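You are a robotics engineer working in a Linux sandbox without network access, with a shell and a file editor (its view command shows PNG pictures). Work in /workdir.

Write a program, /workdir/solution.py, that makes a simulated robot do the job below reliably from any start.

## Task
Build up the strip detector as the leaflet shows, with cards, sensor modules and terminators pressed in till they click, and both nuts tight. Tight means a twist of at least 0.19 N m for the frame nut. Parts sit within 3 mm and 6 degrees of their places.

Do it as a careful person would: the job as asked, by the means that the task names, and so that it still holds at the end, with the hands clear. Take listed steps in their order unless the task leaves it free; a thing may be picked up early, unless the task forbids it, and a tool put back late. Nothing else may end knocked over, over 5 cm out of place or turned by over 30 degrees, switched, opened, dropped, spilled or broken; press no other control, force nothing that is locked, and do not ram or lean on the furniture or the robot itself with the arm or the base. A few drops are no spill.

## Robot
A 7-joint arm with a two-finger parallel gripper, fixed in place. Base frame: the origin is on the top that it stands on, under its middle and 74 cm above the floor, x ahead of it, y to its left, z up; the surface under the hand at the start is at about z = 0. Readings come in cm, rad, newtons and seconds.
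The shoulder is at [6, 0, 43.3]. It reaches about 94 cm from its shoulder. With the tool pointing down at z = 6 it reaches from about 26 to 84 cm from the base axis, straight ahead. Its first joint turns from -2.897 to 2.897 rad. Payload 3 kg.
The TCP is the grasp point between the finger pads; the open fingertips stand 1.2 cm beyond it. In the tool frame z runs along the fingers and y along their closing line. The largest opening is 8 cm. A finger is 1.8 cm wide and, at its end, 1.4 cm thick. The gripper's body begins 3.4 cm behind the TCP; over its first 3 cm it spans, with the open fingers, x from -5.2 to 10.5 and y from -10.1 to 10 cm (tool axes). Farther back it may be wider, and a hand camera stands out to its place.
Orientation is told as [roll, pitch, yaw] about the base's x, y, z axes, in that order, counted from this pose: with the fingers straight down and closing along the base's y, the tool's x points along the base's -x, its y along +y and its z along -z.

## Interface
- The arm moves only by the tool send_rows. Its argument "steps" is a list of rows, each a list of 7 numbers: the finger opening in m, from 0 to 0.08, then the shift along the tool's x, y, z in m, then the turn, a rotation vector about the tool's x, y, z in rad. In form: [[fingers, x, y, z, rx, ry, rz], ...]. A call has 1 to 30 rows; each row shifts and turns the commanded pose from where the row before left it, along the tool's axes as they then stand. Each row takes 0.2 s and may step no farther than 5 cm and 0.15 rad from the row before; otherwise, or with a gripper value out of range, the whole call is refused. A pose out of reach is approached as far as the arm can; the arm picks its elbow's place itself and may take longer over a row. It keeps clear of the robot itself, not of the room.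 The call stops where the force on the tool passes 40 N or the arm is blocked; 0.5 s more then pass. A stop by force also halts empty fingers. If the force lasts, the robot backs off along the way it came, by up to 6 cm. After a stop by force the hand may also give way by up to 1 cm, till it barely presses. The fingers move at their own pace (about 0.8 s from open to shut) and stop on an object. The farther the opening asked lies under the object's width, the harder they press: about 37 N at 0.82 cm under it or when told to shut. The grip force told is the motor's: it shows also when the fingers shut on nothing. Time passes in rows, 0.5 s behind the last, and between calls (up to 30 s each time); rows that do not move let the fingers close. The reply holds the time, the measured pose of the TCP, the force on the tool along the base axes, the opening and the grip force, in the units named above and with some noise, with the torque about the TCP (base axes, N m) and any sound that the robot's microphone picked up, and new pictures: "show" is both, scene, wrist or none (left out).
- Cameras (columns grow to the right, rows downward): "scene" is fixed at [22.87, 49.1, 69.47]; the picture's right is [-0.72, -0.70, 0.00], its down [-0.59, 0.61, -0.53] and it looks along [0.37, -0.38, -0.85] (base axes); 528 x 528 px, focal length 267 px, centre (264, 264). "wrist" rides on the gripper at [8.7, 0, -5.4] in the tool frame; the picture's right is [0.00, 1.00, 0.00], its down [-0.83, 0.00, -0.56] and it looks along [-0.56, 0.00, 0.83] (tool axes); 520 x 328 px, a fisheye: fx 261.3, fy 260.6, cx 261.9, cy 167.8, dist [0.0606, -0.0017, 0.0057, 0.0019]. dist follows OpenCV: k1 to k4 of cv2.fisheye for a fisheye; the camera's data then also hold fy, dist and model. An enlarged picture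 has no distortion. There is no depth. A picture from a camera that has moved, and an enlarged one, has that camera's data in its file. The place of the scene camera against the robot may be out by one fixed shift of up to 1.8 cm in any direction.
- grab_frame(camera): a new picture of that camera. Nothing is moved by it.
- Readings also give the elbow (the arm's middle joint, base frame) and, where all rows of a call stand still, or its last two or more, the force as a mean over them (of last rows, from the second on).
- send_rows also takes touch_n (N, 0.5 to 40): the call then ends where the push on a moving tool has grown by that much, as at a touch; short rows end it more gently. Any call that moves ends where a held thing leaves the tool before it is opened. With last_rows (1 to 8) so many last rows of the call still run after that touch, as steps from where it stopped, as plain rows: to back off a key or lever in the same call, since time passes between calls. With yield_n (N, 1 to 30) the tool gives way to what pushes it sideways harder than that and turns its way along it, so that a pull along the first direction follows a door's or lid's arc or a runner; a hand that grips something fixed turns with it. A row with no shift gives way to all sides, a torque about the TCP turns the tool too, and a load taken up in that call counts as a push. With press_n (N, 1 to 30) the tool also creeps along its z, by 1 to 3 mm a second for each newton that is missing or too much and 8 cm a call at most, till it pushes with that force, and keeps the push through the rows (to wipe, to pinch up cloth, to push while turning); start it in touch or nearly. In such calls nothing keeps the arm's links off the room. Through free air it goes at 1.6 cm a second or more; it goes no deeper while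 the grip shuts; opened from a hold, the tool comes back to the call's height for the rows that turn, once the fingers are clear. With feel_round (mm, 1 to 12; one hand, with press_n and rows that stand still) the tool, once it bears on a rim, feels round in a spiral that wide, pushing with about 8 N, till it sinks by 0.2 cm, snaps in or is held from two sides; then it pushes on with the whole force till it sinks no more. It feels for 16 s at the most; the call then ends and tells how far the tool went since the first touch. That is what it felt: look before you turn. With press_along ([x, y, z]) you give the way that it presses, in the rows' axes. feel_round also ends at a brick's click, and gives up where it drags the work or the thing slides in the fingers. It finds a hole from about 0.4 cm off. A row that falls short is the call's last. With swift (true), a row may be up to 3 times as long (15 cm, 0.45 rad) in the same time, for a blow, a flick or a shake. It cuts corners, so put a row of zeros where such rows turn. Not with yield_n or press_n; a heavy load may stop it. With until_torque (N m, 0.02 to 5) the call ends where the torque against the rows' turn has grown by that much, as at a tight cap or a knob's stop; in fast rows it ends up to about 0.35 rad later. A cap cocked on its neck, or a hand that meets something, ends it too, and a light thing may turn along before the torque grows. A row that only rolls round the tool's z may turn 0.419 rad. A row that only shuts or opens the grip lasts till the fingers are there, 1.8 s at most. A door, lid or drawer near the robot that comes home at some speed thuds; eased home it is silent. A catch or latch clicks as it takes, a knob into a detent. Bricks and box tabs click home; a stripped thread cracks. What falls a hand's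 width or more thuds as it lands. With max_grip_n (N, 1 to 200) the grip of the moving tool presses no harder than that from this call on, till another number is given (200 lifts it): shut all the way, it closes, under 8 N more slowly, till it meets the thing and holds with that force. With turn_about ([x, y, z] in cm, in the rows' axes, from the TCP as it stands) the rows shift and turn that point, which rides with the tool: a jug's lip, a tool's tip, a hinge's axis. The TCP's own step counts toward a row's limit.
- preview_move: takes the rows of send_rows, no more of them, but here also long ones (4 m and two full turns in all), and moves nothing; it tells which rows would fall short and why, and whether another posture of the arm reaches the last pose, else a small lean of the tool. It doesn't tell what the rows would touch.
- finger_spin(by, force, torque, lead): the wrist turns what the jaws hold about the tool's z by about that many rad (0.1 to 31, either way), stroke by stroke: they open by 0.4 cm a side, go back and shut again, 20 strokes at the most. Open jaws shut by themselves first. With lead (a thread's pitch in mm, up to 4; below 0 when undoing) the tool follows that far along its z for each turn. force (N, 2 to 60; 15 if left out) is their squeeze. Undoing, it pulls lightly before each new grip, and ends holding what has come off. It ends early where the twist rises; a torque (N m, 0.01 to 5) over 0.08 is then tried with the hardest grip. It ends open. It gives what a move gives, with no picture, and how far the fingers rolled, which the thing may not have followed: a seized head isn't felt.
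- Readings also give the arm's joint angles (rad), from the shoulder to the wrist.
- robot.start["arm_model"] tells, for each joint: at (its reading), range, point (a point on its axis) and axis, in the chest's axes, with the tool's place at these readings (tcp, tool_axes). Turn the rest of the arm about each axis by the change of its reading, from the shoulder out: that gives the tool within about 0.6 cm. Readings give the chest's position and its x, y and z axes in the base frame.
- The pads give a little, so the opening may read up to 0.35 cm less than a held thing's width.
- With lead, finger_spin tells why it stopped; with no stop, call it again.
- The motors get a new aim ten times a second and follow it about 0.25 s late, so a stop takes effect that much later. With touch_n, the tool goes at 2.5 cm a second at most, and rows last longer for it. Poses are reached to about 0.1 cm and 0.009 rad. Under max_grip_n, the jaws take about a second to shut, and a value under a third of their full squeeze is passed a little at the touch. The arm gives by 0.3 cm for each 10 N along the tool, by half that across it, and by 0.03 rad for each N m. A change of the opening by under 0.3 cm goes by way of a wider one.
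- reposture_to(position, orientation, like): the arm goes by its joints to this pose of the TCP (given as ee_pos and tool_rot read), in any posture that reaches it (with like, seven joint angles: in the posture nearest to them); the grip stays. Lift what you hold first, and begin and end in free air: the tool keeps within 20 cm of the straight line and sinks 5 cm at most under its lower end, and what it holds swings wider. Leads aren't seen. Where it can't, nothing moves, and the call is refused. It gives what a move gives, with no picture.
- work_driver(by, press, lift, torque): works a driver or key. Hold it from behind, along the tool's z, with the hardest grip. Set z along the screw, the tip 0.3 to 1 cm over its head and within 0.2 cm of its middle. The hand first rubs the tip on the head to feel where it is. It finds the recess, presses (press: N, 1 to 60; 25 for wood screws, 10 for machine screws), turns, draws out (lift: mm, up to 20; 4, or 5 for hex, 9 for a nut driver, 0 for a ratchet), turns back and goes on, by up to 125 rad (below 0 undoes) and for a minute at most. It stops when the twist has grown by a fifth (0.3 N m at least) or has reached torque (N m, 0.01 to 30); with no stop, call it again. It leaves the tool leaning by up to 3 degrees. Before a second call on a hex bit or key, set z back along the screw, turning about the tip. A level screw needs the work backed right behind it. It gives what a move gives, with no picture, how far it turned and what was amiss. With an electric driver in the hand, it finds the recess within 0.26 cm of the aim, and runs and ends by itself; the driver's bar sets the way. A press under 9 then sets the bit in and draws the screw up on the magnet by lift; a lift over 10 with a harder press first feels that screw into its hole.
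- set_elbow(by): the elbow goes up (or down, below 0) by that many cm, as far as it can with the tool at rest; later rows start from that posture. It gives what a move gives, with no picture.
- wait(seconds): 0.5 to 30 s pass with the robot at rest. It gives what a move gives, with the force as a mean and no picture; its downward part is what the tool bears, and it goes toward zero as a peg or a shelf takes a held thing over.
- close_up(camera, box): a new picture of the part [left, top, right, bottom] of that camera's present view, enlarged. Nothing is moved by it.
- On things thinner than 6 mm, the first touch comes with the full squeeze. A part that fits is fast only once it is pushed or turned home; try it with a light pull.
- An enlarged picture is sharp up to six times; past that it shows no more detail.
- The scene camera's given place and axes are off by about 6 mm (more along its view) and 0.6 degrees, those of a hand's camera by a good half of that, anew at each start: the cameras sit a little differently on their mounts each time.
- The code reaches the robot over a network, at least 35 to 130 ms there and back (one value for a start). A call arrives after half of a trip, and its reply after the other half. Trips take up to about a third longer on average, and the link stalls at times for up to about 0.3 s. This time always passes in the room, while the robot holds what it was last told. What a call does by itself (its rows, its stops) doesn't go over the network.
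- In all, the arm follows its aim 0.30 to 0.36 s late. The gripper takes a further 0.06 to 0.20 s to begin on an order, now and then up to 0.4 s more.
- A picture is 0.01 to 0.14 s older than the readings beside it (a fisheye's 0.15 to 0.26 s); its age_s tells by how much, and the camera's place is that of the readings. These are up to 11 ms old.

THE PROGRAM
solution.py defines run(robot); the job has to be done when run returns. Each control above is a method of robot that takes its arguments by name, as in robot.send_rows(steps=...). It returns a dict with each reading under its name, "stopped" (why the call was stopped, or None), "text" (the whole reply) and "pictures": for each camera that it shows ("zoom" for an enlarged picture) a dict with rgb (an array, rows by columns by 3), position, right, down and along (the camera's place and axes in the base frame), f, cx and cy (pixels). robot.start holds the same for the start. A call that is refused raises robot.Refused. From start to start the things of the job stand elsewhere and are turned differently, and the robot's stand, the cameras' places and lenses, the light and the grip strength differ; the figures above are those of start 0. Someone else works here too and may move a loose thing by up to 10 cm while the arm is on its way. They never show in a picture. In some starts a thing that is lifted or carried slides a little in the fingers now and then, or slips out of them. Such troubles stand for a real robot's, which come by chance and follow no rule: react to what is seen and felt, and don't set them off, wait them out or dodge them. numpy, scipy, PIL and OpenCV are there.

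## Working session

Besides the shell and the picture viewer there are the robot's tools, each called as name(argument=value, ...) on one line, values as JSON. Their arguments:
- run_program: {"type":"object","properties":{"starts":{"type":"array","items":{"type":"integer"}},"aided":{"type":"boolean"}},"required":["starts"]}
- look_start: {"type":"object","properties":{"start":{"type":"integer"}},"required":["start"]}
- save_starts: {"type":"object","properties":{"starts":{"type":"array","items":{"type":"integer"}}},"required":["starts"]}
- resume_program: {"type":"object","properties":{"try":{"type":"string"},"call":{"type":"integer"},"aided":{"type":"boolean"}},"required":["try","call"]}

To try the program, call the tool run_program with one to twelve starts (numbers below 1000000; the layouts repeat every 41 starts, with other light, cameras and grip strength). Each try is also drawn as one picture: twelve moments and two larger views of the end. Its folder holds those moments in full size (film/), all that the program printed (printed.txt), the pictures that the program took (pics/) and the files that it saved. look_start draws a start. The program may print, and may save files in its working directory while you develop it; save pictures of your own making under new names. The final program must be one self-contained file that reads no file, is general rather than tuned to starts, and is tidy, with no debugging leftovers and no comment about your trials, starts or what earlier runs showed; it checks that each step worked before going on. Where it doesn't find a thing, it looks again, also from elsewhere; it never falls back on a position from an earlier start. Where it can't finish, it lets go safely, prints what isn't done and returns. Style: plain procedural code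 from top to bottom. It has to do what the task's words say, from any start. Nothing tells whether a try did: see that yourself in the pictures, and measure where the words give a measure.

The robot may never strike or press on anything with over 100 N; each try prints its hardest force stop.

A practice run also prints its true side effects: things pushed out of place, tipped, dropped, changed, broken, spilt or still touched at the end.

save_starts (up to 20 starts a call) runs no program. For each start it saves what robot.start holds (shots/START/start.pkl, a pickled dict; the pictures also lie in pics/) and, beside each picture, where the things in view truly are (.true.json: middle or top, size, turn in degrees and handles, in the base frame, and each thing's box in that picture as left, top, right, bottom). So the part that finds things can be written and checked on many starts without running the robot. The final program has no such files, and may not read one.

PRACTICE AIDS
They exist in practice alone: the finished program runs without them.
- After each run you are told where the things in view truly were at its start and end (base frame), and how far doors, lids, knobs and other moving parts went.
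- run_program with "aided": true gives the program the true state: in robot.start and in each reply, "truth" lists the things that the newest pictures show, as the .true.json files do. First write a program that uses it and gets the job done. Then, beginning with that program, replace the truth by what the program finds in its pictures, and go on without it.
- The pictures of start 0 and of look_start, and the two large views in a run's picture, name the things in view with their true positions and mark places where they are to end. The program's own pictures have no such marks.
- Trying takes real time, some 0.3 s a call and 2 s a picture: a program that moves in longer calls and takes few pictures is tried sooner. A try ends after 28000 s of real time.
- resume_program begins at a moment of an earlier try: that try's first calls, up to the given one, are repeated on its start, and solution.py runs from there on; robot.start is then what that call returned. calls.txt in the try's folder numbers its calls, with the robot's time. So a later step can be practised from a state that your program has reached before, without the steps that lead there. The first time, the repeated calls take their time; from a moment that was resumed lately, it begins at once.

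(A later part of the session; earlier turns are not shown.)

```bash
cd /workdir; cat src/a_head.py src/b_models.py
```

```text
"""Builds up the strip detector. Lengths are in cm and angles in degrees unless noted."""
import itertools
from contextlib import suppress

import cv2
import numpy as np
from scipy.ndimage import gaussian_filter, gaussian_filter1d, maximum_filter, maximum_filter1d
from scipy.spatial.transform import Rotation

S = {}  # the robot, its last reply, and what has been seen and done so far


class Failed(Exception):
    """A step that could not be done."""


class Missed(Failed):
    """A step that is worth another try, beginning with a new look for the part."""


# ---------------------------------------------------------------- frames and shapes

def frame(position=(0, 0, 0), angles=(0, 0, 0)):
    """A pose as a 4 x 4 matrix, from a position and roll, pitch, yaw."""
    pose = np.eye(4)
    pose[:3, :3] = Rotation.from_euler('xyz', angles, degrees=True).as_matrix()
    pose[:3, 3] = position
    return pose


def angles_of(pose):
    return Rotation.from_matrix(pose[:3, :3]).as_euler('xyz', degrees=True)


def yaw_of(pose):
    return angles_of(pose)[2]


def facing(angle, toward):
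    """An angle or its opposite, whichever is nearer to a direction."""
    return angle + 180 * round((toward - angle) / 180)


def place(pose, points):
    return np.asarray(points, float) @ pose[:3, :3].T + pose[:3, 3]


def nudged(pose, change):
    return pose @ frame(change[:3], change[3:])


def block(u, v, length, width, low, high, corner=0.0):
    """The corners of a box; with equal sides and the largest corner radius, of a cylinder."""
    points = []
    for quarter, (a, b) in enumerate([(1, 1), (-1, 1), (-1, -1), (1, -1)]):
        for t in (quarter + np.linspace(0, 1, 7 if 2 * corner == width else 3 if corner else 1)) * np.pi / 2:
            points += [(u + a * (length / 2 - corner) + corner * np.cos(t),
                        v + b * (width / 2 - corner) + corner * np.sin(t), z) for z in {low, high}]
    return np.array(points)


def drum(u, v, diameter, low, high):
    return block(u, v, diameter, diameter, low, high, diameter / 2)


# ---------------------------------------------------------------- the things
# A thing's own frame has u along its length, v across it and z up from its foot. The hand's frame
# has its origin at the TCP, u pointing away from the camera, v along the closing line and z up.

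BOARD = 1.2  # height of the boards that the parts wait on
TWIST = 0.3  # N m, that the nuts are tightened with
NUT_DOWN = 7.8  # height of a tight nut's foot
LONG_BIAS = 0.06  # how much nearer to the camera a long part in the hand looks than it is
SLOTS = [1.6, 0.0, -1.6]
STUDS = [(-8.42, 0), (8.42, 0)]
PLUGS = [(-7.2, -6), (-2.8, -6), (1.6, -6)]
WELL = (6.6, -6)
POCKETS = [(2.1 * k - 5.25, 0) for k in range(6)]
HEXAGON = np.array([(0.75 * np.sin(t), 0.75 * np.cos(t), z) for t in np.arange(6) * np.pi / 3 for z in (2.2, 2.5)])
HANDLE = np.r_[block(0, 0, 2.98, 0.78, 3.1, 4.3), block(0, 0, 2.8, 0.6, 3.0, 4.4)]

# outlines: convex shapes and the colour inside them    solids: what can hide its own outlines
# patch: colour, height, lengths and widths of its look from above    rest: where its foot lies on its board
# grip: height of the TCP, opening to come with, width    forces (N): to feel for its place, to put it in
# way: height of its foot where it meets its place, where it has entered, and where the fingers let go
HOUSING = {
    'outlines': [*[(block(u, v, 0.8, 0.8, 5.43, 5.43), 'any') for u in (-6.7, 6.7) for v in SLOTS],
                 (block(0, 0, 12.3, 5.0, 5.4, 5.4), 'any'), (block(0, 0, 20, 6.6, 5.4, 5.4, 0.3), 'any'),
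                 (block(0, -5.65, 20, 4.7, 2.2, 2.2, 0.3), 'any'), (drum(*WELL, 1.68, 2.15, 2.15), 'dark'),
                 *[(HEXAGON + [u, v, 0], 'any') for u, v in PLUGS]],
    'solids': [*[block(0, v, 20, 0.8, 0, 5.4) for v in (-2.9, 2.9)], block(0, -5.65, 20, 4.7, 0, 2.15),
               *[block(u, 0, 3.85, 6.6, 0, 5.4) for u in (-8.075, 8.075)],
               *[drum(*at, 0.6, 5.4, 8.9) for at in STUDS], *[drum(*at, 0.8, 2.5, 3.6) for at in PLUGS]],
    'patch': ('green', 3.5, (18.5, 26), (9, 17)), 'patch at': -1.75}
COVERED_HOUSING = {**HOUSING, 'patch': ('green', 2.2, (17, 25), (3.5, 9.5)), 'patch at': -5.25}

PARTS = {
    **{colour + ' card': {
        'outlines': [(block(0, 0, 12.2, 0.2, 0.65, 3.0), colour), (HANDLE, colour)],
        'solids': [block(0, 0, 12.2, 0.2, 0.65, 3.0), HANDLE],
        'patch': (colour, 2.6, (10.5, 15), (0.5, 5.5)), 'rest': 0.3, 'grip': (4.6, 2.4, 0.72),
        'way': (4.75, 4.25, 2.25), 'forces': (5, 8)} for colour in ('red', 'blue', 'green')},
    'cold plate': {
        'outlines': [(block(0, 0, 19.4, 5.8, 0.8, 0.8, 0.3), 'any'),
                     *[(drum(*at, 0.8, 0.8, 0.8), 'any') for at in STUDS],
                     *[(block(*at, 1.0, 2.6, 0.8, 0.8), 'any') for at in POCKETS]],
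        'solids': [block(0, 0, 19.4, 5.8, 0, 0.8)],
        'patch': ('light', 0.8, (17.5, 22), (5, 7.5)), 'rest': 1.9, 'grip': (1.08, 7.2, 5.78),
        'way': (8.9, 5.85, 5.52), 'forces': (14, 6)},
    'sensor module': {
        'outlines': [(block(0, 0, 1.85, 3.0, 1.64, 1.64), 'blue'), (block(0, 0, 1.96, 3.97, 0.51, 1.6), 'any'),
                     *[(block(0, v, 1.7, 0.25, 1.62, 1.62), 'amber') for v in (-1.75, 1.75)],
                     (block(0, 0, 0.85, 2.4, 0.03, 0.5), 'dark')],
        'solids': [block(0, 0, 1.96, 3.97, 0.51, 1.6)],
        'patch': ('blue', 1.6, (2.4, 3.7), (1.3, 2.4)), 'rest': 0.75, 'grip': (1.85, 5.2, 3.9),
        'way': (6.22, 6.0, 5.75), 'forces': (10, 16)},
    'window frame': {
        'outlines': [(block(0, 0, 19.4, 5.8, 0, 1.6, 0.3), 'amber'), (block(0, 0, 13.2, 4.4, 1.6, 1.6), 'any'),
                     *[(drum(*at, 0.7, 1.6, 1.6), 'any') for at in STUDS]],
        'solids': [block(0, 0, 19.4, 5.8, 0, 1.6)],
        'patch': ('amber', 1.0, (17.5, 23), (5, 8.5)), 'rest': 1.2, 'grip': (1.5, 7.2, 5.76),
        'way': (8.9, 6.55, 6.2), 'forces': (14, 8)},
    'nut': {
        'outlines': [(drum(0, 0, 2.43, 0.65, 1.62), 'red'), (drum(0, 0, 0.66, 1.61, 1.61), 'any'),
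                     (drum(0, 0, 1.4, 0, 0), 'any'), (drum(0, 0, 0.66, 0, 0), 'any')],
        'solids': [drum(0, 0, 1.7, 0, 1.6)],
        'patch': ('red', 1.2, (2.1, 4), (2.0, 3.3)), 'rest': 1.2, 'grip': (1.7, 3.8, 2.4),
        'way': (8.9, 8.5, 8.25), 'forces': (7, 5)},
    'drying capsule': {
        'outlines': [(drum(0, 0, 1.59, 3.25, 4.0), 'any'), (drum(0, 0, 1.6, 0.15, 3.25), 'amber')],
        'solids': [drum(0, 0, 1.3, 3.25, 4.0)],
        'patch': ('light', 3.8, (1.3, 2.8), (1.2, 2.2)), 'rest': 0.3, 'grip': (3.8, 3.2, 1.48),
        'way': (2.2, 1.8, 0.6), 'forces': (5, 6)},
    'terminator': {
        'outlines': [(np.r_[drum(0, 0, 1.31, 1.27, 2.59), drum(0, 0, 0.95, 2.7, 2.7)], 'yellow'),
                     (drum(0, 0, 1.5, 0.04, 1.18), 'any')],
        'solids': [drum(0, 0, 1.2, 1.2, 2.45)],
        'patch': ('yellow', 2.0, (1.0, 3.3), (0.9, 2.0)), 'rest': 1.2, 'grip': (2.5, 3.0, 1.2),
        'way': (3.6, 3.15, 2.55), 'forces': (8, 12)}}
ROUND = ('nut', 'drying capsule', 'terminator')
LONG = ('cold plate', 'window frame')
LATCHING = ('sensor module', 'terminator')


def finger_shapes(opening):
    return [shape for side in (-1, 1) for shape in (
        block(0, side * (opening / 2 + 0.72), 2.0, 1.56, -1.15, 1.0),
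        block(0, side * (opening / 2 + 1.3), 2.2, 2.7, 0.6, 2.2),
        block(0, side * (opening / 2 + 2.2), 2.6, 4.4, 2.0, 4.0))]


def finger_model(opening):
    """The light and the dark stripe on the side of each fingertip that faces the camera."""
    return {'solids': [], 'outlines': [(block(-0.9, side * (opening / 2 + out), 0, width, -0.88, 0.65), shade)
                                       for side in (-1, 1) for out, width, shade in ((1.15, 0.48, 'light'), (0.46, 0.9, 'dark'))]}


def corners_of(model):
    return np.vstack([corners for corners, _ in model['outlines']])


def bulk(name, pose):
    """A part as solids that hide what lies behind it."""
    return [(pose, corners) for corners, _ in PARTS[name]['outlines'][:2]] + [(pose, PARTS[name]['solids'][0])]
```

```bash
cd /workdir; cat src/c_vision.py
```

```text
# ---------------------------------------------------------------- measuring in pictures

SPAN = 20  # cells of a shrunk picture over which outlines are shifted


def camera_of(pic):
    """The camera's pose for a picture, corrected for how the camera sits on its mount."""
    pose = np.eye(4)
    left, _, right = np.linalg.svd(np.array([pic['right'], pic['down'], pic['along']]).T)
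    pose[:3, :3], pose[:3, 3] = left @ right, pic['position']
    return nudged(pose, S['mount'])


def project(pic, points, camera=None):
    """Pixels (array indices) of points of the base frame."""
    c = place(np.linalg.inv(camera_of(pic) if camera is None else camera), points)
    if 'dist' in pic:
        radius = np.hypot(c[..., 0], c[..., 1]) + 1e-9
        angle = np.arctan2(radius, c[..., 2])
        scale = angle * np.polyval([*pic['dist'][::-1], 1], angle ** 2) / radius
    else:
        scale = 1 / np.maximum(c[..., 2], 0.5)
    return c[..., :2] * scale[..., None] * [pic['f'], pic.get('fy', pic['f'])] + [pic['cx'] - 0.5, pic['cy'] - 0.5]


def tint(rgb, name):
    """How much each pixel has of a colour, about 0 for grey and 1 for the parts of that colour."""
    r, g, b = np.moveaxis(rgb.astype(np.float32), -1, 0)
    if name in ('light', 'dark'):
        return np.log(r + g + b + 30) * (1 if name == 'light' else -1)
    excess = {'red': lambda: 2.5 * (r - np.maximum(g, b) - np.maximum(g - b, 0)),
              'green': lambda: 4.0 * (g - np.maximum(r, b)),
              'blue': lambda: 4.0 * (b - np.maximum(r, g)),
              'yellow': lambda: 3.0 * (g - b - np.abs(r - g)),
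              'amber': lambda: 2.5 * (r - b)}[name]()
    return excess / (r + g + b + 30)


def hidden(points, eye, solids):
    """Which points are covered, seen from the eye, by the boxes round the solids (pose, corners)."""
    covered = np.zeros(len(points), bool)
    for pose, corners in solids:
        back = np.linalg.inv(pose)
        start = place(back, eye)
        ray = place(back, points) - start + 1e-9
        a, b = (corners.min(0) - start) / ray, (corners.max(0) - start) / ray
        enter, leave = np.minimum(a, b).max(1), np.maximum(a, b).min(1)
        covered |= (enter < leave) & (leave > 0) & (enter < 1 - 0.15 / np.linalg.norm(ray, axis=1))
    return covered


def contour(pic, model, pose, solids):
    """Points on a model's visible outlines, with their pixels, outward normals and colours."""
    eye = camera_of(pic)[:3, 3]
    solids = [*pic['fingers'], *solids, *[(pose, corners) for corners in model['solids']]]
    points, normals, colours = [], [], []
    for corners, colour in model['outlines']:
        pixels = project(pic, place(pose, corners))
        hull = cv2.convexHull(pixels.astype(np.float32), returnPoints=False)[:, 0]
        sides = pixels[np.roll(hull, -1)] - pixels[hull]
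        lengths = np.linalg.norm(sides, axis=1) + 1e-9
        ends = np.cumsum(np.sqrt(lengths))
        count = int(np.clip(1.8 * np.sqrt(lengths.sum()), 12, 100))
        along = (np.arange(count) + 0.5) * ends[-1] / count
        k = np.searchsorted(ends, along)
        share = ((ends[k] - along) / np.sqrt(lengths[k]))[:, None]
        points.append(share * corners[hull[k]] + (1 - share) * corners[np.roll(hull, -1)[k]])
        normals.append(sides[k][:, ::-1] * [1, -1] / lengths[k, None])
        colours += [colour] * count
    points, normals, colours = np.vstack(points), np.vstack(normals), np.array(colours)
    pixels = project(pic, place(pose, points))
    keep = np.all((pixels > 4) & (pixels < np.array(pic['rgb'].shape[1::-1]) - 5), axis=1)
    keep &= ~hidden(place(pose, points), eye, solids)
    return points[keep], pixels[keep], normals[keep], colours[keep]


def edge_strength(pic, pixels, normals, colours, span):
    """For each point, how sharply the picture changes at each pixel along its normal."""
    steps, across = np.arange(-span, span + 1), np.arange(-2, 3)
    tangents = normals[:, ::-1] * [1, -1]
    at = (pixels[:, None, None] + steps[:, None, None] * normals[:, None, None]
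          + across[:, None] * tangents[:, None, None]).reshape(len(pixels), -1, 2).astype(np.float32)
    rgb = cv2.remap(pic['rgb'].astype(np.float32), at, None, cv2.INTER_LINEAR, borderMode=cv2.BORDER_REPLICATE)
    rgb = rgb.reshape(len(pixels), len(steps), len(across), 3).mean(2)
    slope = gaussian_filter1d(rgb, 1.0, axis=1, order=1, mode='nearest')
    level = gaussian_filter1d(rgb.mean(2), 2.0, axis=1, mode='nearest') + 15
    strength = np.linalg.norm(slope, axis=2) / level
    for colour in set(colours) - {'any'}:
        rows = colours == colour
        if colour in ('light', 'dark'):
            strength[rows] *= slope[rows].sum(2) * (-1 if colour == 'light' else 1) > 0
        else:
            strength[rows] = np.maximum(0, -gaussian_filter1d(tint(rgb[rows], colour), 1.0, axis=1, order=1))
    return strength


def leverage(pic, points, normals, pose, of_mount=False):
    """How many pixels each point moves along its normal for a unit change of the pose (or mount)."""
    camera, world = camera_of(pic), place(pose, points)
    moved = [project(pic, world, nudged(camera, d)) if of_mount else project(pic, place(nudged(pose, d), points), camera)
             for d in np.eye(6) * 0.01]
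    return ((np.array(moved) - project(pic, world, camera)) * normals).sum(2).T / 0.01


def pixel_size(pic, points):
    return np.linalg.norm(points - pic['position'], axis=1) / pic['f']


def search(pic, model, pose, reach, solids):
    """The pose within reach (u, v, z, roll, pitch, yaw) whose outlines lie best on edges."""
    points, pixels, normals, colours = contour(pic, model, pose, solids)
    if len(points) < 10:
        return pose
    lever = leverage(pic, points, normals, pose)
    sweep = np.percentile(np.abs(lever), 90, axis=0) * reach
    counts = np.clip(np.ceil(sweep / 2), 0, 12).astype(int)
    grid = np.stack(np.meshgrid(*[np.linspace(-r, r, 2 * n + 1) for r, n in zip(reach, counts)]), -1).reshape(-1, 6)
    span = int(min((np.abs(lever) @ reach).max(), 200)) + 4
    strength = edge_strength(pic, pixels, normals, colours, span)
    slack = max(1.0, 0.5 * (sweep / np.maximum(counts, 1)).max())
    score = maximum_filter1d(strength / (strength + 0.05), 2 * int(slack) + 1, axis=1)
    score = gaussian_filter1d(score, slack, axis=1)
    score -= score.mean(1, keepdims=True)
    offsets = np.clip(np.rint(grid @ lever.T).astype(int) + span, 0, 2 * span)
    total = score[np.arange(len(points)), offsets].mean(1)
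    total -= 0.01 * ((grid / np.maximum(reach, 1e-6)) ** 2).sum(1)
    return nudged(pose, grid[total.argmax()])


def match(pic, model, pose, solids, window):
    """Outline points, their normals, and the pixel offsets to the edges near them (nan for none)."""
    points, pixels, normals, colours = contour(pic, model, pose, solids)
    if not len(points):
        return points, normals, np.zeros(0)
    width = np.maximum(1.5, window / pixel_size(pic, place(pose, points)))[:, None]
    span = int(2 * width.max()) + 4
    strength = edge_strength(pic, pixels, normals, colours, span)
    before, here, after = strength[:, :-2], strength[:, 1:-1], strength[:, 2:]
    steps = np.arange(1 - span, span)
    merit = np.sqrt(here) * np.exp(-0.5 * (steps / width) ** 2)
    merit *= (here >= before) & (here > after) & (here > 0.018) & (np.abs(steps) <= 2 * width)
    at = np.arange(len(points)), merit.argmax(1)
    offsets = steps[at[1]] + 0.5 * (after[at] - before[at]) / np.maximum(2 * here[at] - before[at] - after[at], 1e-9)
    return points, normals, np.where(merit[at] > 0, offsets, np.nan)


def solve(lever, offsets, spread, drift, noise):
    """Robust least squares for a change that undoes the offsets, given the spread of each unknown."""
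    change = np.zeros(len(spread))
    for _ in range(6):
        weight = min(1, 25 / max(len(offsets), 1)) / (noise ** 2 + (offsets - lever @ change) ** 2)
        prior = 1 / np.maximum(spread, 1e-5) ** 2
        change = np.linalg.solve((lever.T * weight) @ lever + np.diag(prior), (lever.T * weight) @ offsets - prior * drift)
    return change


def refine(pics, model, pose, solids, expected, spread, windows=(0.1, 0.06, 0.04, 0.04)):
    """Draws a model onto the edges near it. Gives its pose and the share of its outlines that were seen there."""
    for window in windows:
        rows = []
        for pic in pics:
            points, normals, offsets = match(pic, model, pose, solids, window)
            size = pixel_size(pic, place(pose, points))
            rows.append(np.c_[leverage(pic, points, normals, pose), offsets, np.full(len(size), 0.001 * pic['f'])] * size[:, None])
        lever, offsets, noise = np.split(np.vstack(rows), [6, 7], axis=1)
        offsets, noise = offsets[:, 0], np.maximum(noise[:, 0], max(0.02, window / 5))
        found, drift = np.isfinite(offsets), np.linalg.inv(expected) @ pose
        if found.sum() < 10:
            return expected, 0.0
        pose = nudged(pose, solve(lever[found], offsets[found], spread, np.r_[drift[:3, 3], angles_of(drift)], noise[found]))
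    return pose, np.mean(np.abs(offsets) < 4 * noise)


def fit(pic, model, pose, reach, solids=(), spread=None):
    """Fits a model to a picture, within reach of a pose. Gives the pose found and how well it fits."""
    reach = np.array(reach, float)
    spread = reach if spread is None else np.array(spread, float)
    return refine([pic], model, search(pic, model, pose, reach, solids), solids, pose, spread)


def edge_maps(pic, colours, scale):
    """For each colour and each of 12 outward directions, how near the places of a shrunk picture are to an edge."""
    rgb = cv2.resize(pic['rgb'], None, fx=2 * scale, fy=2 * scale, interpolation=cv2.INTER_AREA)
    maps = {}
    for colour in colours:
        layers = np.log(rgb + np.float32(15)) if colour == 'any' else tint(rgb, colour)[..., None]
        slope = gaussian_filter(layers, (1, 1, 0), (0, 1, 0)) + 1j * gaussian_filter(layers, (1, 1, 0), (1, 0, 0))
        for k in range(12):
            turned = -slope * np.exp(-1j * k * np.pi / 6)
            strength = ((np.abs(turned.real) if colour == 'any' else turned.real) - np.abs(turned.imag)).max(2).clip(0)
            near = gaussian_filter(maximum_filter(strength / (strength + 0.04), 3), 1.2)
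            maps[colour, k] = np.pad((near - gaussian_filter(near, 10))[::2, ::2].astype(np.float32), SPAN)
    return maps


def find_any_way_up(pics, model, point, reach):
    """The pose of a part that lies any way up near a point, from pictures of several sides, and how well it fits."""
    corners = corners_of(model)
    middle, cell = (corners.min(0) + corners.max(0)) / 2, 0.14 + 0.025 * np.ptp(corners, axis=0).max()
    steps = np.arange(-reach, reach + cell, cell)
    grid = point + np.stack(np.meshgrid(steps, steps, steps), -1).reshape(-1, 3)
    views = []
    for pic in pics:
        scale = pixel_size(pic, point[None])[0] / cell
        shifts = np.rint((project(pic, grid) - project(pic, point)) * scale).astype(int).clip(-SPAN, SPAN) + SPAN
        views.append((pic, scale, edge_maps(pic, {colour for _, colour in model['outlines']}, scale), shifts @ [1, 2 * SPAN + 1]))
    guesses = []
    for angles in itertools.product(*model['attitudes']):
        pose, total = frame(point, angles) @ frame(-middle), np.zeros(len(grid))
        for pic, scale, maps, shifts in views:
            _, pixels, normals, colours = contour(pic, model, pose, ())
            ways = np.rint(np.arctan2(normals[:, 1], normals[:, 0]) * 6 / np.pi).astype(int) % 12
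            score = sum((maps[colour, way][y:y + 2 * SPAN + 1, x:x + 2 * SPAN + 1]
                         for (x, y), colour, way in zip((pixels * scale).astype(int), colours, ways)), np.zeros((2 * SPAN + 1,) * 2))
            total += score.ravel()[shifts] / (len(pixels) + 15)
        guesses.append((total.max(), frame(grid[total.argmax()] - point) @ pose))
    tried, fits = [], []
    for _, pose in sorted(guesses, key=lambda guess: -guess[0]):
        if len(tried) < 20 and all(up @ pose[:3, 2] < 0.97 for up in tried):
            tried.append(pose[:3, 2])
            pose, quality = refine(pics, model, pose, (), pose, np.array([1, 1, 1, 20, 20, 20]),
                                   (cell, cell, 0.7 * cell, 0.15, 0.1, 0.06, 0.04, 0.04))
            fits.append(((quality - 0.6) * sum(len(contour(pic, model, pose, ())[0]) for pic in pics), pose, quality))
    S['dbg'] = fits
    return max(fits, key=lambda found: found[0])[1:]


def calibrate(views, housing):
    """Finds how the camera sits, from views (picture, model, fitted pose) of the fingers and the housing."""
    edges = []
    for pic, model, pose in views:
        points, normals, offsets = match(pic, model, pose, (), 0.04)
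        found = np.isfinite(offsets)
        pixels = project(pic, place(pose, points)) + offsets[:, None] * normals
        edges.append((pic, model is HOUSING, points[found], normals[found], pixels[found]))
    for noise in (0.1, 0.02, 0.02, 0.02):
        levers, offsets = [], []
        for pic, of_housing, points, normals, pixels in edges:
            pose = housing if of_housing else pic['hand']
            size = pixel_size(pic, place(pose, points)) * (1 if of_housing else 2)
            levers.append(size[:, None] * np.c_[leverage(pic, points, normals, pose) * of_housing,
                                                leverage(pic, points, normals, pose, of_mount=True)])
            offsets.append(size * ((pixels - project(pic, place(pose, points))) * normals).sum(1))
        change = solve(np.vstack(levers), np.concatenate(offsets), np.array([5, 5, 0, 0, 0, 20, 2, 2, 2, 0.5, 0.5, 0.5]),
                       np.r_[np.zeros(6), S['mount']], noise)
        housing, S['mount'] = nudged(housing, change[:6]), S['mount'] + change[6:]
    return housing


def patches(pic, patch, foot):
    """Where a picture shows patches of a thing's colour and size: x, y, angle of the long side, clearness."""
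    colour, height, lengths, widths = patch
    cell, corner = 0.2, np.array([8.0, -35.0])
    grid = np.stack(np.meshgrid(np.arange(450), np.arange(520)), -1) * cell + corner
    pixels = project(pic, np.dstack([grid, np.full(grid.shape[:2], foot + height)])).astype(np.float32)
    level = cv2.GaussianBlur(tint(cv2.remap(pic['rgb'], pixels, None, cv2.INTER_LINEAR), colour), (0, 0), 0.7)
    groups = []
    for limit in np.arange(5.0, 6.7, 0.05) if colour == 'light' else np.linspace(-0.2, 1.0, 33) ** 3 + np.linspace(-0.06, 0.3, 33):
        for border in cv2.findContours((level > limit).astype(np.uint8), cv2.RETR_LIST, cv2.CHAIN_APPROX_NONE)[0]:
            if len(border) * cell < 1.2 * lengths[0]:
                continue
            centre, (a, b), angle = cv2.minAreaRect(border)
            length, width = (max(a, b) + 1) * cell, (min(a, b) + 1) * cell
            filled = cv2.contourArea(border, oriented=True) < -0.2 * a * b
            if filled and lengths[0] < length < lengths[1] and widths[0] < width < widths[1]:
                spot = np.r_[np.array(centre) * cell + corner, angle + 90 * (b > a)]
                near = [group for group in groups if np.hypot(*(group[0] - spot)[:2]) < 0.5 + 0.05 * length]
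                if near:
                    near[0].append(spot)
                else:
                    groups.append([spot])
    return [np.r_[group[len(group) // 2], len(group)] for group in groups if len(group) > 1]
```

```bash
cd /workdir; cat src/d_motion.py src/e_look.py
```

```text
# ---------------------------------------------------------------- moving

TOOL = np.diag([-1.0, 1.0, -1.0, 1.0])  # the tool's axes in the hand's frame
HIGH = 40.0  # height of the TCP at which the hand clears the leaflet


def hand():
    return frame(S['reply']['ee_pos'], np.degrees(S['reply']['tool_rot']))


def reading():
    """The hand's x, y, z, roll, pitch and yaw, with the yaw counted as far as the wrist is wound."""
    now = np.r_[S['reply']['ee_pos'], np.degrees(S['reply']['tool_rot'])]
    wound = np.degrees(np.dot(S['reply']['joint angles'], [1, 0, 1, 0, -1, 0, -1]))
    now[5] += 360 * round((wound - now[5]) / 360)
    return now


def take_reply(reply):
    S['reply'] = reply
    S['clicked'] |= any(sound in reply['text'].partition('heard:')[2] for sound in ('snap', 'click'))


def drive(goal, step=4.0, turn=8.0, hold=0, sway=0.0, **options):
    """Moves in a straight line to x, y, z, roll, pitch, yaw. Tells whether nothing stopped the hand.

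    Rows count from the commanded pose, so that is kept track of; slow, free moves correct it."""
    way = goal - S['aim']
    count = int(np.ceil(max(np.linalg.norm(way[:3]) / step, np.linalg.norm(way[3:]) / turn, 0.5)))
    path = np.linspace(S['aim'], goal, count + 1)
    path[:-1] += sway * np.sin(np.arange(count)[:, None] * [0.7, 0.5, 0, 0, 0, 0.37]) * [1, 1, 0, 0, 0, 3]
    tools = [frame(at[:3], at[3:]) @ TOOL for at in path]
    changes = [np.linalg.inv(a) @ b for a, b in zip(tools, tools[1:])] + [np.eye(4)] * hold
    rows = np.array([[S['fingers'] / 100, *c[:3, 3] / 100, *Rotation.from_matrix(c[:3, :3]).as_rotvec()] for c in changes])
    for first in range(0, len(rows), 30):
        take_reply(S['robot'].send_rows(steps=rows[first:first + 30].round(8).tolist(), **options))
        if S['reply']['stopped']:
            break
    stopped, error = S['reply']['stopped'] or '', reading() - goal
    if stopped and 'touch_n' in options and not sway:
        S['aim'] = goal + way * np.clip(error[:3] @ way[:3] / (way[:3] @ way[:3] + 1e-9), -1, 0)
    elif stopped or 'out of reach' in S['reply']['text'] or np.any(np.abs(error) > [1, 1, 1, 2, 2, 2]):
        S['aim'] = reading()
    else:
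        S['aim'] = goal + error * (0.35 if step <= 1 and not options else 0)
    if S['held'] and S['reply']['opening'] < PARTS[S['held']]['grip'][2] - 0.45:
        name, S['held'] = S['held'], None
        raise Missed(f'the {name} slipped out of the fingers')
    if 'left the tool' in stopped:
        return drive(goal, step, turn, hold, sway, **options)
    return not stopped


def move(pose, **options):
    goal = np.r_[pose[:3, 3], angles_of(pose)]
    goal[5] += 360 * round((S['aim'][5] - goal[5]) / 360)
    return drive(goal, **options)


def lift_to(z, **options):
    """Moves straight up or down."""
    return drive(np.r_[S['aim'][:2], z, S['aim'][3:]], **options)


def raised(pose, z):
    return frame((*pose[:2, 3], z), angles_of(pose))


def clear_height(point):
    """The height of the TCP at which a held part clears the work. Near its base the arm cannot go as high."""
    return np.interp(np.hypot(*point[:2]), [31, 40], [12, 15])


def rise():
    if S['aim'][2] < clear_height(S['aim']) - 0.5 and not lift_to(clear_height(S['aim'])):
        raise Failed('the hand was blocked on its way up')


def straighten_arm():
    """Goes up into free air, and there takes the posture with the elbow up and the wrist untwisted."""
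    rise()
    outward = np.arctan2(S['aim'][1], S['aim'][0])
    position, yaw = [50 * np.cos(outward), 50 * np.sin(outward), 32], np.radians(S['aim'][5])
    drive(np.r_[position, 0, 0, S['aim'][5]])
    take_reply(S['robot'].reposture_to(position=position, orientation=[0, 0, yaw], like=[outward, 0, 0, 2.5, 0, 0.7, outward - yaw]))
    S['aim'] = reading()


def travel(pose):
    """Goes to a pose by way of a height that clears the work, and comes to rest there."""
    goal = np.r_[pose[:2, 3], max(pose[2, 3], clear_height(pose[:, 3])), angles_of(pose)]
    goal[5] = (goal[5] + 90) % 360 - 90
    low = pose[2, 3] < goal[2]
    for prepare in (rise, straighten_arm):
        prepare()
        if drive(goal, hold=0 if low else 2) and low:
            move(pose, step=2.0, hold=2)
        if np.linalg.norm(hand()[:3, 3] - pose[:3, 3]) < 1.5:
            return
    raise Failed('the arm could not get to a place')


def set_fingers(opening):
    S['fingers'] = opening
    drive(S['aim'])


# ---------------------------------------------------------------- looking

STATIONS = [frame((x, y, HIGH), (0, 15, yaw)) for x, y, yaw in [
    (55, 31, 120), (40, 9, 110), (62, 38, 135), (50, 0, 90), (45, 35, 45), (66, 14, 90)]]
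GROUND = [(np.eye(4), block(50, 20, 300, 300, -1, BOARD))]


def picture(points=None, margin=1.0):
    """A picture from the wrist camera; with points, one enlarged to show them with a margin."""
    if points is None:
        pic = S['robot'].grab_frame(camera='wrist')['pictures']['wrist']
    else:
        camera = nudged(hand() @ S['eye'], S['mount'])
        pixels, size = project(S['lens'], points, camera), np.array(S['lens']['rgb'].shape[1::-1])
        low, high = np.clip([pixels.min(0), pixels.max(0)], 0, size)
        extra = margin * S['lens']['f'] / np.linalg.norm(points.mean(0) - camera[:3, 3])
        half = int(np.clip((high - low).max() / 2 + extra, 43, size[1] / 2))
        middle = np.clip((low + high) / 2, half, size - half).astype(int)
        pic = S['robot'].close_up(camera='wrist', box=np.r_[middle - half, middle + half].tolist())['pictures']['zoom']
    return {**pic, 'hand': hand(), 'fingers': [(hand(), shape) for shape in finger_shapes(S['reply']['opening'])]}


def in_the_way(housing, but=None):
    """The held part and the parts built into the housing, as solids."""
    poses = [(name, housing @ pose) for name, pose in S['built'] if pose is not but]
    if S['held']:
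        poses.append((S['held'], hand() @ S['grip']))
    return [solid for name, pose in poses for solid in bulk(name, pose)]


def housing_model():
    """The housing as it looks now. Under the cold plate only its ledge shows green, and the plate's outline counts too."""
    plate = dict(S['built']).get('cold plate')
    if plate is None:
        return HOUSING
    return {**COVERED_HOUSING, 'outlines': [*HOUSING['outlines'], (place(plate, PARTS['cold plate']['outlines'][0][0]), 'any')]}


def viewpoint(point, yaw, lean, distance, forward):
    """The hand's pose that has a point at a distance from the camera, some degrees toward the fingers."""
    ray = distance * np.array([np.sin(np.radians(forward)), 0, -np.cos(np.radians(forward))])
    return frame(point, (0, lean, yaw)) @ frame(-S['eye'][:3, 3] - ray)


def confirm_housing(spot):
    """The housing's pose, if a closer look shows it at a spot, either way round."""
    model = housing_model()
    seeds = [frame((*spot[:2], 0), (0, 0, spot[2] + turn)) @ frame((0, -model['patch at'], 0)) for turn in (0, 180)]
    pic = picture(np.vstack([place(seed, corners_of(model)) for seed in seeds]), 3)
    fits = []
    for seed in seeds:
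        rough, _ = fit(pic, model, seed, [2.5, 2.5, 0, 0, 0, 7], in_the_way(seed))
        fits.append(fit(pic, model, rough, [0.4, 0.4, 0, 0, 0, 1], in_the_way(rough), [1, 1, 1, 1, 1, 2]))
    pose, quality = max(fits, key=lambda found: found[1])
    return frame((*pose[:2, 3], 0), (0, 0, yaw_of(pose))) if quality > 0.6 else None


def confirm_part(name, spot):
    """A loose part's pose, if a closer look shows it at a spot."""
    part = PARTS[name]
    ray = spot[:2] - (hand() @ S['eye'])[:2, 3]
    yaw = np.degrees(np.arctan2(ray[1], ray[0])) if name in ROUND else spot[2] + 90 * (name == 'sensor module')
    seed = frame((*spot[:2], part['rest']), (0, 0, yaw))
    if any(built == name and np.hypot(*(S['housing'] @ pose - seed)[:2, 3]) < 4 for built, pose in S['built']):
        return None
    turn = 0 if name in ROUND else 6
    pic = picture(place(seed, corners_of(part)), 2)
    pose, quality = fit(pic, part, seed, [1, 1, 0, 0, 0, turn], GROUND, [1, 1, 0.05, 3 * ('card' in name), 0, turn])
    return pose if quality > 0.6 else None


def survey(wanted):
    """Looks over the table from one place after another till the wanted things (name: number) are found.

    A thing counts when two places show its colour at the same spot, which the leaflet's pictures
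    don't, and when its outlines fit there."""
    earlier = {name: [] for name in wanted}
    S['seen'].update({name: [] for name in wanted})
    for station in STATIONS:
        missing = [name for name in wanted if len(S['seen'][name]) < wanted[name]]
        if not missing:
            return
        travel(station)
        pic = picture()
        for name in missing:
            model, seen = PARTS.get(name, housing_model()), S['seen'][name]
            spots = patches(pic, model['patch'], model.get('rest', 0))
            near = 1.2 + 0.06 * model['patch'][2][0]
            support = [max([other[3] + spot[3] for other in earlier[name] if np.hypot(*(other - spot)[:2]) < near],
                           default=0) for spot in spots]
            for k in np.argsort(support)[::-1][:wanted[name] + 3]:
                new = all(np.hypot(*(pose[:2, 3] - spots[k][:2])) > 1.5 for pose in seen)
                if support[k] and new and len(seen) < wanted[name]:
                    pose = confirm_part(name, spots[k]) if name in PARTS else confirm_housing(spots[k])
                    seen += [] if pose is None else [pose]
            earlier[name] += spots


def find_housing():
    survey({'housing': 1})
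    if not S['seen']['housing']:
        raise Failed('the housing was not found')
    S['housing'] = S['seen']['housing'][0]


def view_of_fingers():
    """Finds roughly how the camera sits from a view of the fingertips, and gives that view."""
    set_fingers(4.0)
    for station in STATIONS:
        travel(station)
        model = finger_model(S['reply']['opening'])
        pic = {**picture(place(hand(), corners_of(model))), 'fingers': []}
        pose, quality = fit(pic, model, hand(), [1.2, 1.2, 1.2, 0, 0, 0], spread=[2, 2, 2, 0.5, 0.5, 0.5])
        if quality > 0.55:
            calibrate([(pic, model, pose)], np.eye(4))
            return pic, model, fit(pic, model, hand(), [0] * 6, spread=[2, 2, 2, 0.5, 0.5, 0.5])[0]
    raise Failed('the fingers could not be made out in the pictures')


def views_of_housing():
    """Views of the empty housing from four sides, all with the housing in one place."""
    for _ in range(3):
        views = []
        for turn, lean, distance, forward in [(90, 20, 22, 20), (150, 0, 19, 22), (80, -10, 17, 34), (-10, 0, 17, 22)]:
            travel(viewpoint(place(S['housing'], (0, 0, 5.4)), yaw_of(S['housing']) + turn, lean, distance, forward))
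            pic = picture(place(S['housing'], corners_of(HOUSING)))
            pose, quality = fit(pic, HOUSING, S['housing'], [0.7, 0.7, 0, 0, 0, 1.5], spread=[1, 1, 1, 1, 1, 2])
            if quality < 0.7:
                break
            views.append((pic, HOUSING, pose))
        else:
            return views
        find_housing()
    raise Failed('the housing could not be measured')


def slots_by_colour(views):
    """Which slot is marked with each card's colour."""
    slots = {}
    for colour in ('red', 'blue', 'green'):
        levels = [[tint(cv2.getRectSubPix(pic['rgb'], (5, 5), tuple(project(pic, place(pose, (u, v, 5.43))))), colour).mean()
                   for v in SLOTS] for pic, _, pose in views for u in (-6.7, 6.7)]
        slots[colour] = SLOTS[np.median(levels, axis=0).argmax()]
    if len(set(slots.values())) < 3:
        raise Failed('the colour marks of the slots could not be read')
    return slots


def measure_housing(needed):
    """Measures anew where the housing stands, and the cold plate on it. Tells whether they were seen."""
    pic = picture(place(S['housing'], corners_of(HOUSING)))
    pose, quality = fit(pic, housing_model(), S['housing'], [0.7, 0.7, 0, 0, 0, 2.5], in_the_way(S['housing']), [1, 1, 0, 0, 0, 3])
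    if quality < needed:
        return False
    S['housing'] = pose
    if S['held'] == 'sensor module':
        plate = dict(S['built'])['cold plate']
        pose, quality = fit(pic, PARTS['cold plate'], pose @ plate, [0.2, 0.2, 0, 0, 0, 1], in_the_way(pose, plate), [1, 1, 0, 0, 0, 2])
        plate[:] = np.linalg.inv(S['housing']) @ pose
    return quality >= needed - 0.08


def measure_loose(name, pose):
    """A loose part's pose from close by, whether it lies in its holder, on a board or on the table."""
    part, turn = PARTS[name], 0 if name in ROUND else 3
    pic = picture(place(pose, corners_of(part)))
    fits = []
    for foot in {part['rest'], BOARD, 0}:
        reach = 0.8 + 0.5 * abs(foot - part['rest'])
        found, quality = fit(pic, part, raised(pose, foot), [reach, reach, 0, 0, 0, turn], GROUND,
                             [1, 1, 0.015, 3 * ('card' in name), 0, turn])
        fits.append((found, quality - 0.06 * (foot != part['rest'])))
    pose, quality = max(fits, key=lambda found: found[1])
    if quality < 0.6:
        raise Missed(f'the {name} was no longer in its place')
    return pose


def measure_held():
    """Measures how the part sits in the fingers; it may have slid or tipped since it was gripped."""
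    name = S['held']
    small = name in ROUND or name == 'sensor module'
    spread = [0.04, 0.3, 0.5, 0.3, 0.7, 0 if name in ROUND else 1] if small else [0.5, 0.3, 0.5, 0.5, 5, 1]
    seed = hand() @ S['first grip']
    pic = picture(place(seed, corners_of(PARTS[name])))
    pose, quality = fit(pic, PARTS[name], seed, [0.2, 0.1, 0.7, 0, 0 if small else 5, 0], (), spread)
    if quality > 0.5:
        S['grip'] = np.linalg.inv(hand()) @ pose
```

```bash
cd /workdir; cat src/f_task.py
```

```text
# ---------------------------------------------------------------- taking a part

def grasp_of(name, pose):
    """A part's pose, turned the way that the hand will face, and the hand's pose on it.

    The fingers lean to reach very near and very far parts, and for the low places beside the housing's wall."""
    outward, reach = np.degrees(np.arctan2(pose[1, 3], pose[0, 3])), np.hypot(*pose[:2, 3])
    if name in ROUND:
        yaw = outward + np.interp(reach, [35, 45, 60, 70], [45, 90, 90, 0])
        lean = 0 if name == 'nut' else -15
    else:
        yaw = facing(yaw_of(pose), outward)
        lean = 22 if reach < 30 else np.interp(reach, [80, 87], [0, -15])
    sine = np.sin(np.radians(lean))
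    pose = frame(pose[:3, 3], (0, 0, yaw))
    return pose, pose @ frame((0.8 * sine, 0, PARTS[name]['grip'][0] + 0.75 * abs(sine)), (0, lean, 0))


def pick(name):
    """Takes the nearest loose part of a kind, after a close look at it."""
    part = PARTS[name]
    if not S['seen'][name]:
        survey({name: S['needed'][name]})
    if not S['seen'][name]:
        raise Failed(f'no {name} was found')
    S['seen'][name].sort(key=lambda pose: np.hypot(*pose[:2, 3]))
    pose, grasp = grasp_of(name, S['seen'][name].pop(0))
    S['fingers'] = part['grip'][1]
    swivel, _, twist, bend = S['reply']['joint angles'][2:6]
    if abs(swivel) > 0.5 or abs(twist) > 0.8 or bend < 0:
        straighten_arm()
    travel(frame((0, 0, 4)) @ grasp)
    pose, grasp = grasp_of(name, measure_loose(name, pose))
    move(frame((0, 0, 2)) @ grasp, step=0.7)
    if not move(grasp, step=0.5, touch_n=8):
        move(grasp, step=0.2, touch_n=8)
    if hand()[2, 3] > grasp[2, 3] + 0.35:
        raise Missed(f'the fingers met something on the way to the {name}')
    set_fingers(0)
    if abs(S['reply']['opening'] - part['grip'][2]) > 0.35:
        set_fingers(part['grip'][1])
        raise Missed(f'the fingers did not get hold of the {name}')
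    grip = np.linalg.inv(hand()) @ pose
    grip = frame(grip[:3, 3] * [1, 0, 1], angles_of(grip) * [0, 1, 0])
    S.update({'held': name, 'grip': grip, 'first grip': grip, 'taken from': pose})
    lift_to(S['aim'][2] + 2, step=0.5)


def let_go(opening):
    S['held'] = None
    set_fingers(opening)


def put_back():
    """Sets the held part, if there is one, down where it was taken from."""
    if S['held']:
        with suppress(Missed):
            grasp = S['taken from'] @ np.linalg.inv(S['grip'])
            travel(frame((0, 0, 3)) @ grasp)
            move(frame((0, 0, -0.3)) @ grasp, step=0.2, touch_n=8)
            let_go(PARTS[S['held']]['grip'][1])


# ---------------------------------------------------------------- putting it in

def target_of(name, at):
    """The pose that the held part is to be let go in, for a place (u, v) on the housing."""
    base = S['housing'] @ dict(S['built'])['cold plate'] if name == 'sensor module' else S['housing']
    yaw = yaw_of(base) + 90 if name in ROUND else facing(yaw_of(base), S['aim'][5])
    return frame((*place(base, (*at, 0))[:2], PARTS[name]['way'][2]), (0, 0, yaw)) @ frame((-LONG_BIAS * (name in LONG), 0, 0))


def look_at_place(name, at):
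    """Carries the part to where the camera sees the housing, and measures the housing."""
    for quality in (0.68, 0.55, 0.45):
        aside = S['housing'][:3, 1] * (-15 if name in LONG else 0)
        travel(frame(aside) @ raised(target_of(name, at) @ np.linalg.inv(S['grip']), 15))
        if measure_housing(quality):
            return
        if name in LONG:
            put_back()
        find_housing()
        if not S['held']:
            pick(name)
    raise Failed('the housing could not be measured')


def lower(target, foot, **options):
    """Brings the held part's foot over a target to a height, without turning it. Gives the height it got to."""
    goal = np.r_[target[:2, 3], foot] - hand()[:3, :3] @ S['grip'][:3, 3]
    drive(np.r_[goal, S['aim'][3:]], **options)
    return (hand() @ S['grip'])[2, 3]


def push_in(name, target):
    """Pushes the held part down in its place. Tells whether it got home."""
    home, push = PARTS[name]['way'][2], PARTS[name]['forces'][1]
    if name in LATCHING:
        for force in (push, push + 10):
            if not S['clicked']:
                lower(target, home - 1.5, step=0.2, touch_n=force)
        return S['clicked']
    beyond = 0 if 'card' in name else 0.8
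    return abs(lower(target, home - beyond, step=0.1 if name in LONG else 0.2, touch_n=push) - home) < 0.3


def insert(name, at):
    """Feels the held part into its place and pushes it down. Where it is blocked, tries a little aside."""
    entry, inside, _ = PARTS[name]['way']
    for attempt, aside in enumerate([(0, 0), (0, 0), (1, 0), (-1, 0), (0, 0), (0, 1), (0, -1), (0, 0), (2, 0), (-2, 0)]):
        if not any(aside) and attempt != 1:
            look_at_place(name, at)
        target = target_of(name, at) @ frame((0.07 * aside[0], 0.07 * aside[1], 0))
        hover = raised(target, entry + 1) @ np.linalg.inv(S['grip'])
        if S['aim'][2] > 14.5:
            travel(hover)
        else:
            move(hover, step=1.0, hold=2)
        measure_held()
        move(raised(target, entry + 0.5) @ np.linalg.inv(S['grip']), step=0.3)
        lower(target, entry + 0.3, step=0.1)
        force = PARTS[name]['forces'][0] + attempt / 2
        if name in LONG:
            foot = lower(target, inside - 0.15, step=0.025, sway=0.13 + attempt / 100, touch_n=force)
        else:
            foot = lower(target, inside - 0.03 * force - 0.05, step=0.1, touch_n=force)
        if (foot < inside + 0.05 or S['clicked']) and push_in(name, target):
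            return target
        lift_to(S['aim'][2] + entry + 0.8 - (hand() @ S['grip'])[2, 3], step=0.5)
    raise Missed(f'the {name} would not go into its place')


def press_home(name, pose, top):
    """Presses with the shut fingertips on a part's top till it clicks."""
    press = frame((*pose[:2, 3], top + 1.2), (0, 0, yaw_of(pose)))
    lift_to(top + 6.5)
    S['fingers'] = 0
    move(frame((0, 0, 5)) @ press)
    move(frame((0, 0, 1.8)) @ press, step=1.0)
    for force in (8, 16, 24):
        move(frame((0, 0, -1)) @ press, step=0.2, touch_n=force)
        if S['clicked']:
            break
    down = abs(hand()[2, 3] - press[2, 3]) < 0.25
    lift_to(top + 5)
    if not down:
        raise Failed(f'the {name} could not be pressed home')


def tighten(target):
    """Spins the held nut down its stud till a slow turn with the hardest grip meets the twist."""
    S['held'] = None
    for _ in range(6):
        take_reply(S['robot'].finger_spin(by=31, lead=1, torque=TWIST))
        S['aim'], S['fingers'] = reading(), PARTS['nut']['grip'][1]
        grasp = np.r_[target[:2, 3], max(S['aim'][2], NUT_DOWN + PARTS['nut']['grip'][0]), 0, 0, yaw_of(S['housing']) + 90]
        drive(grasp, hold=2)
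        set_fingers(0)
        if abs(S['reply']['opening'] - PARTS['nut']['grip'][2]) > 0.35:
            set_fingers(PARTS['nut']['grip'][1])
            raise Missed('the nut came off its stud')
        tight = not drive(grasp - [0, 0, 0, 0, 0, 40], turn=2, until_torque=TWIST)
        set_fingers(PARTS['nut']['grip'][1])
        drive(grasp)
        if tight:
            return
    raise Failed('a nut did not get tight')


def is_in_place(name, pose):
    """Looks from above whether a part sits in its place."""
    solids = in_the_way(S['housing']) + [(S['housing'], corners) for corners in HOUSING['solids']]
    for height in (4, 2):
        lift_to(S['aim'][2] + height, step=1.0, hold=2)
        seen, quality = fit(picture(place(pose, corners_of(PARTS[name]))), PARTS[name], pose, [0.3, 0.3, 0, 0, 0, 0], solids,
                            [0.3, 0.3, 0.1, 0, 0, 0 if name in ROUND else 2])
        if quality > 0.45 and np.linalg.norm((seen - pose)[:3, 3]) < 0.4:
            return True
    return False


def build_in(name, at):
    """Takes a part and builds it in at a place (u, v) on the housing."""
    pick(name)
    S['clicked'] = False
    pose = insert(name, at)
    if 'card' in name:
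        let_go(1.6)
        pose = raised(pose, 0.8)
        press_home(name, S['housing'] @ frame((0, 0.88 * at[1], 0), (0, 0, 90)), 5.3)
    else:
        if name == 'nut':
            tighten(pose)
            pose = raised(pose, NUT_DOWN)
        else:
            let_go(PARTS[name]['grip'][1])
            pose = raised(pose, 5.4) if name == 'cold plate' else pose
        if not is_in_place(name, pose):
            raise Missed(f'the {name} did not stay in its place')
    S['built'].append((name, np.linalg.inv(S['housing']) @ pose))
    S['needed'][name] -= 1


def build_with_retries(name, at):
    for attempts_left in (4, 3, 2, 1, 0):
        try:
            return build_in(name, at)
        except Missed as trouble:
            if not attempts_left:
                raise
            print(f'Trying again: {trouble}.')
            put_back()
            S['seen'][name] = []


# ---------------------------------------------------------------- the job

def get_ready():
    """Finds the things, and how the camera sits. Gives the slot of each card's colour."""
    lift_to(HIGH)
    fingers = view_of_fingers()
    set_fingers(8.0)
    survey({'housing': 1, **S['needed']})
    if S['seen']['housing']:
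        S['housing'] = S['seen']['housing'][0]
    else:
        find_housing()
    views = views_of_housing()
    S['housing'] = calibrate([fingers, *views], S['housing'])
    return slots_by_colour(views)


def places_in_order(slots):
    """The leaflet's steps: each part with its place (u, v) on the housing."""
    pockets = sorted(POCKETS, key=lambda at: -np.hypot(*place(S['housing'], (*at, 0))[:2]))
    return [*[(colour + ' card', (0, v)) for colour, v in slots.items()], ('cold plate', (0, 0)),
            *[('sensor module', at) for at in pockets], ('window frame', (0, 0)), *[('nut', at) for at in STUDS],
            ('drying capsule', WELL), *[('terminator', at) for at in PLUGS]]


def run(robot):
    S.update(robot=robot, reply=robot.start, lens=robot.start['pictures']['wrist'], mount=np.zeros(6), fingers=8.0,
             held=None, clicked=False, seen={}, built=[],
             needed={**dict.fromkeys(PARTS, 1), 'sensor module': len(POCKETS), 'nut': len(STUDS), 'terminator': len(PLUGS)})
    S['eye'] = np.linalg.inv(hand()) @ camera_of(S['lens'])
    S['aim'] = reading()
    try:
        for name, at in places_in_order(get_ready()):
            build_with_retries(name, at)
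        print('The strip detector is built up.')
    except (Failed, robot.Refused) as trouble:
        print(f'Stopped: {trouble}.')
        print('Not built in:', ', '.join(f'{number} {name}' for name, number in S['needed'].items() if number))
    with suppress(Failed, robot.Refused):
        put_back()
        rise()
        straighten_arm()
```

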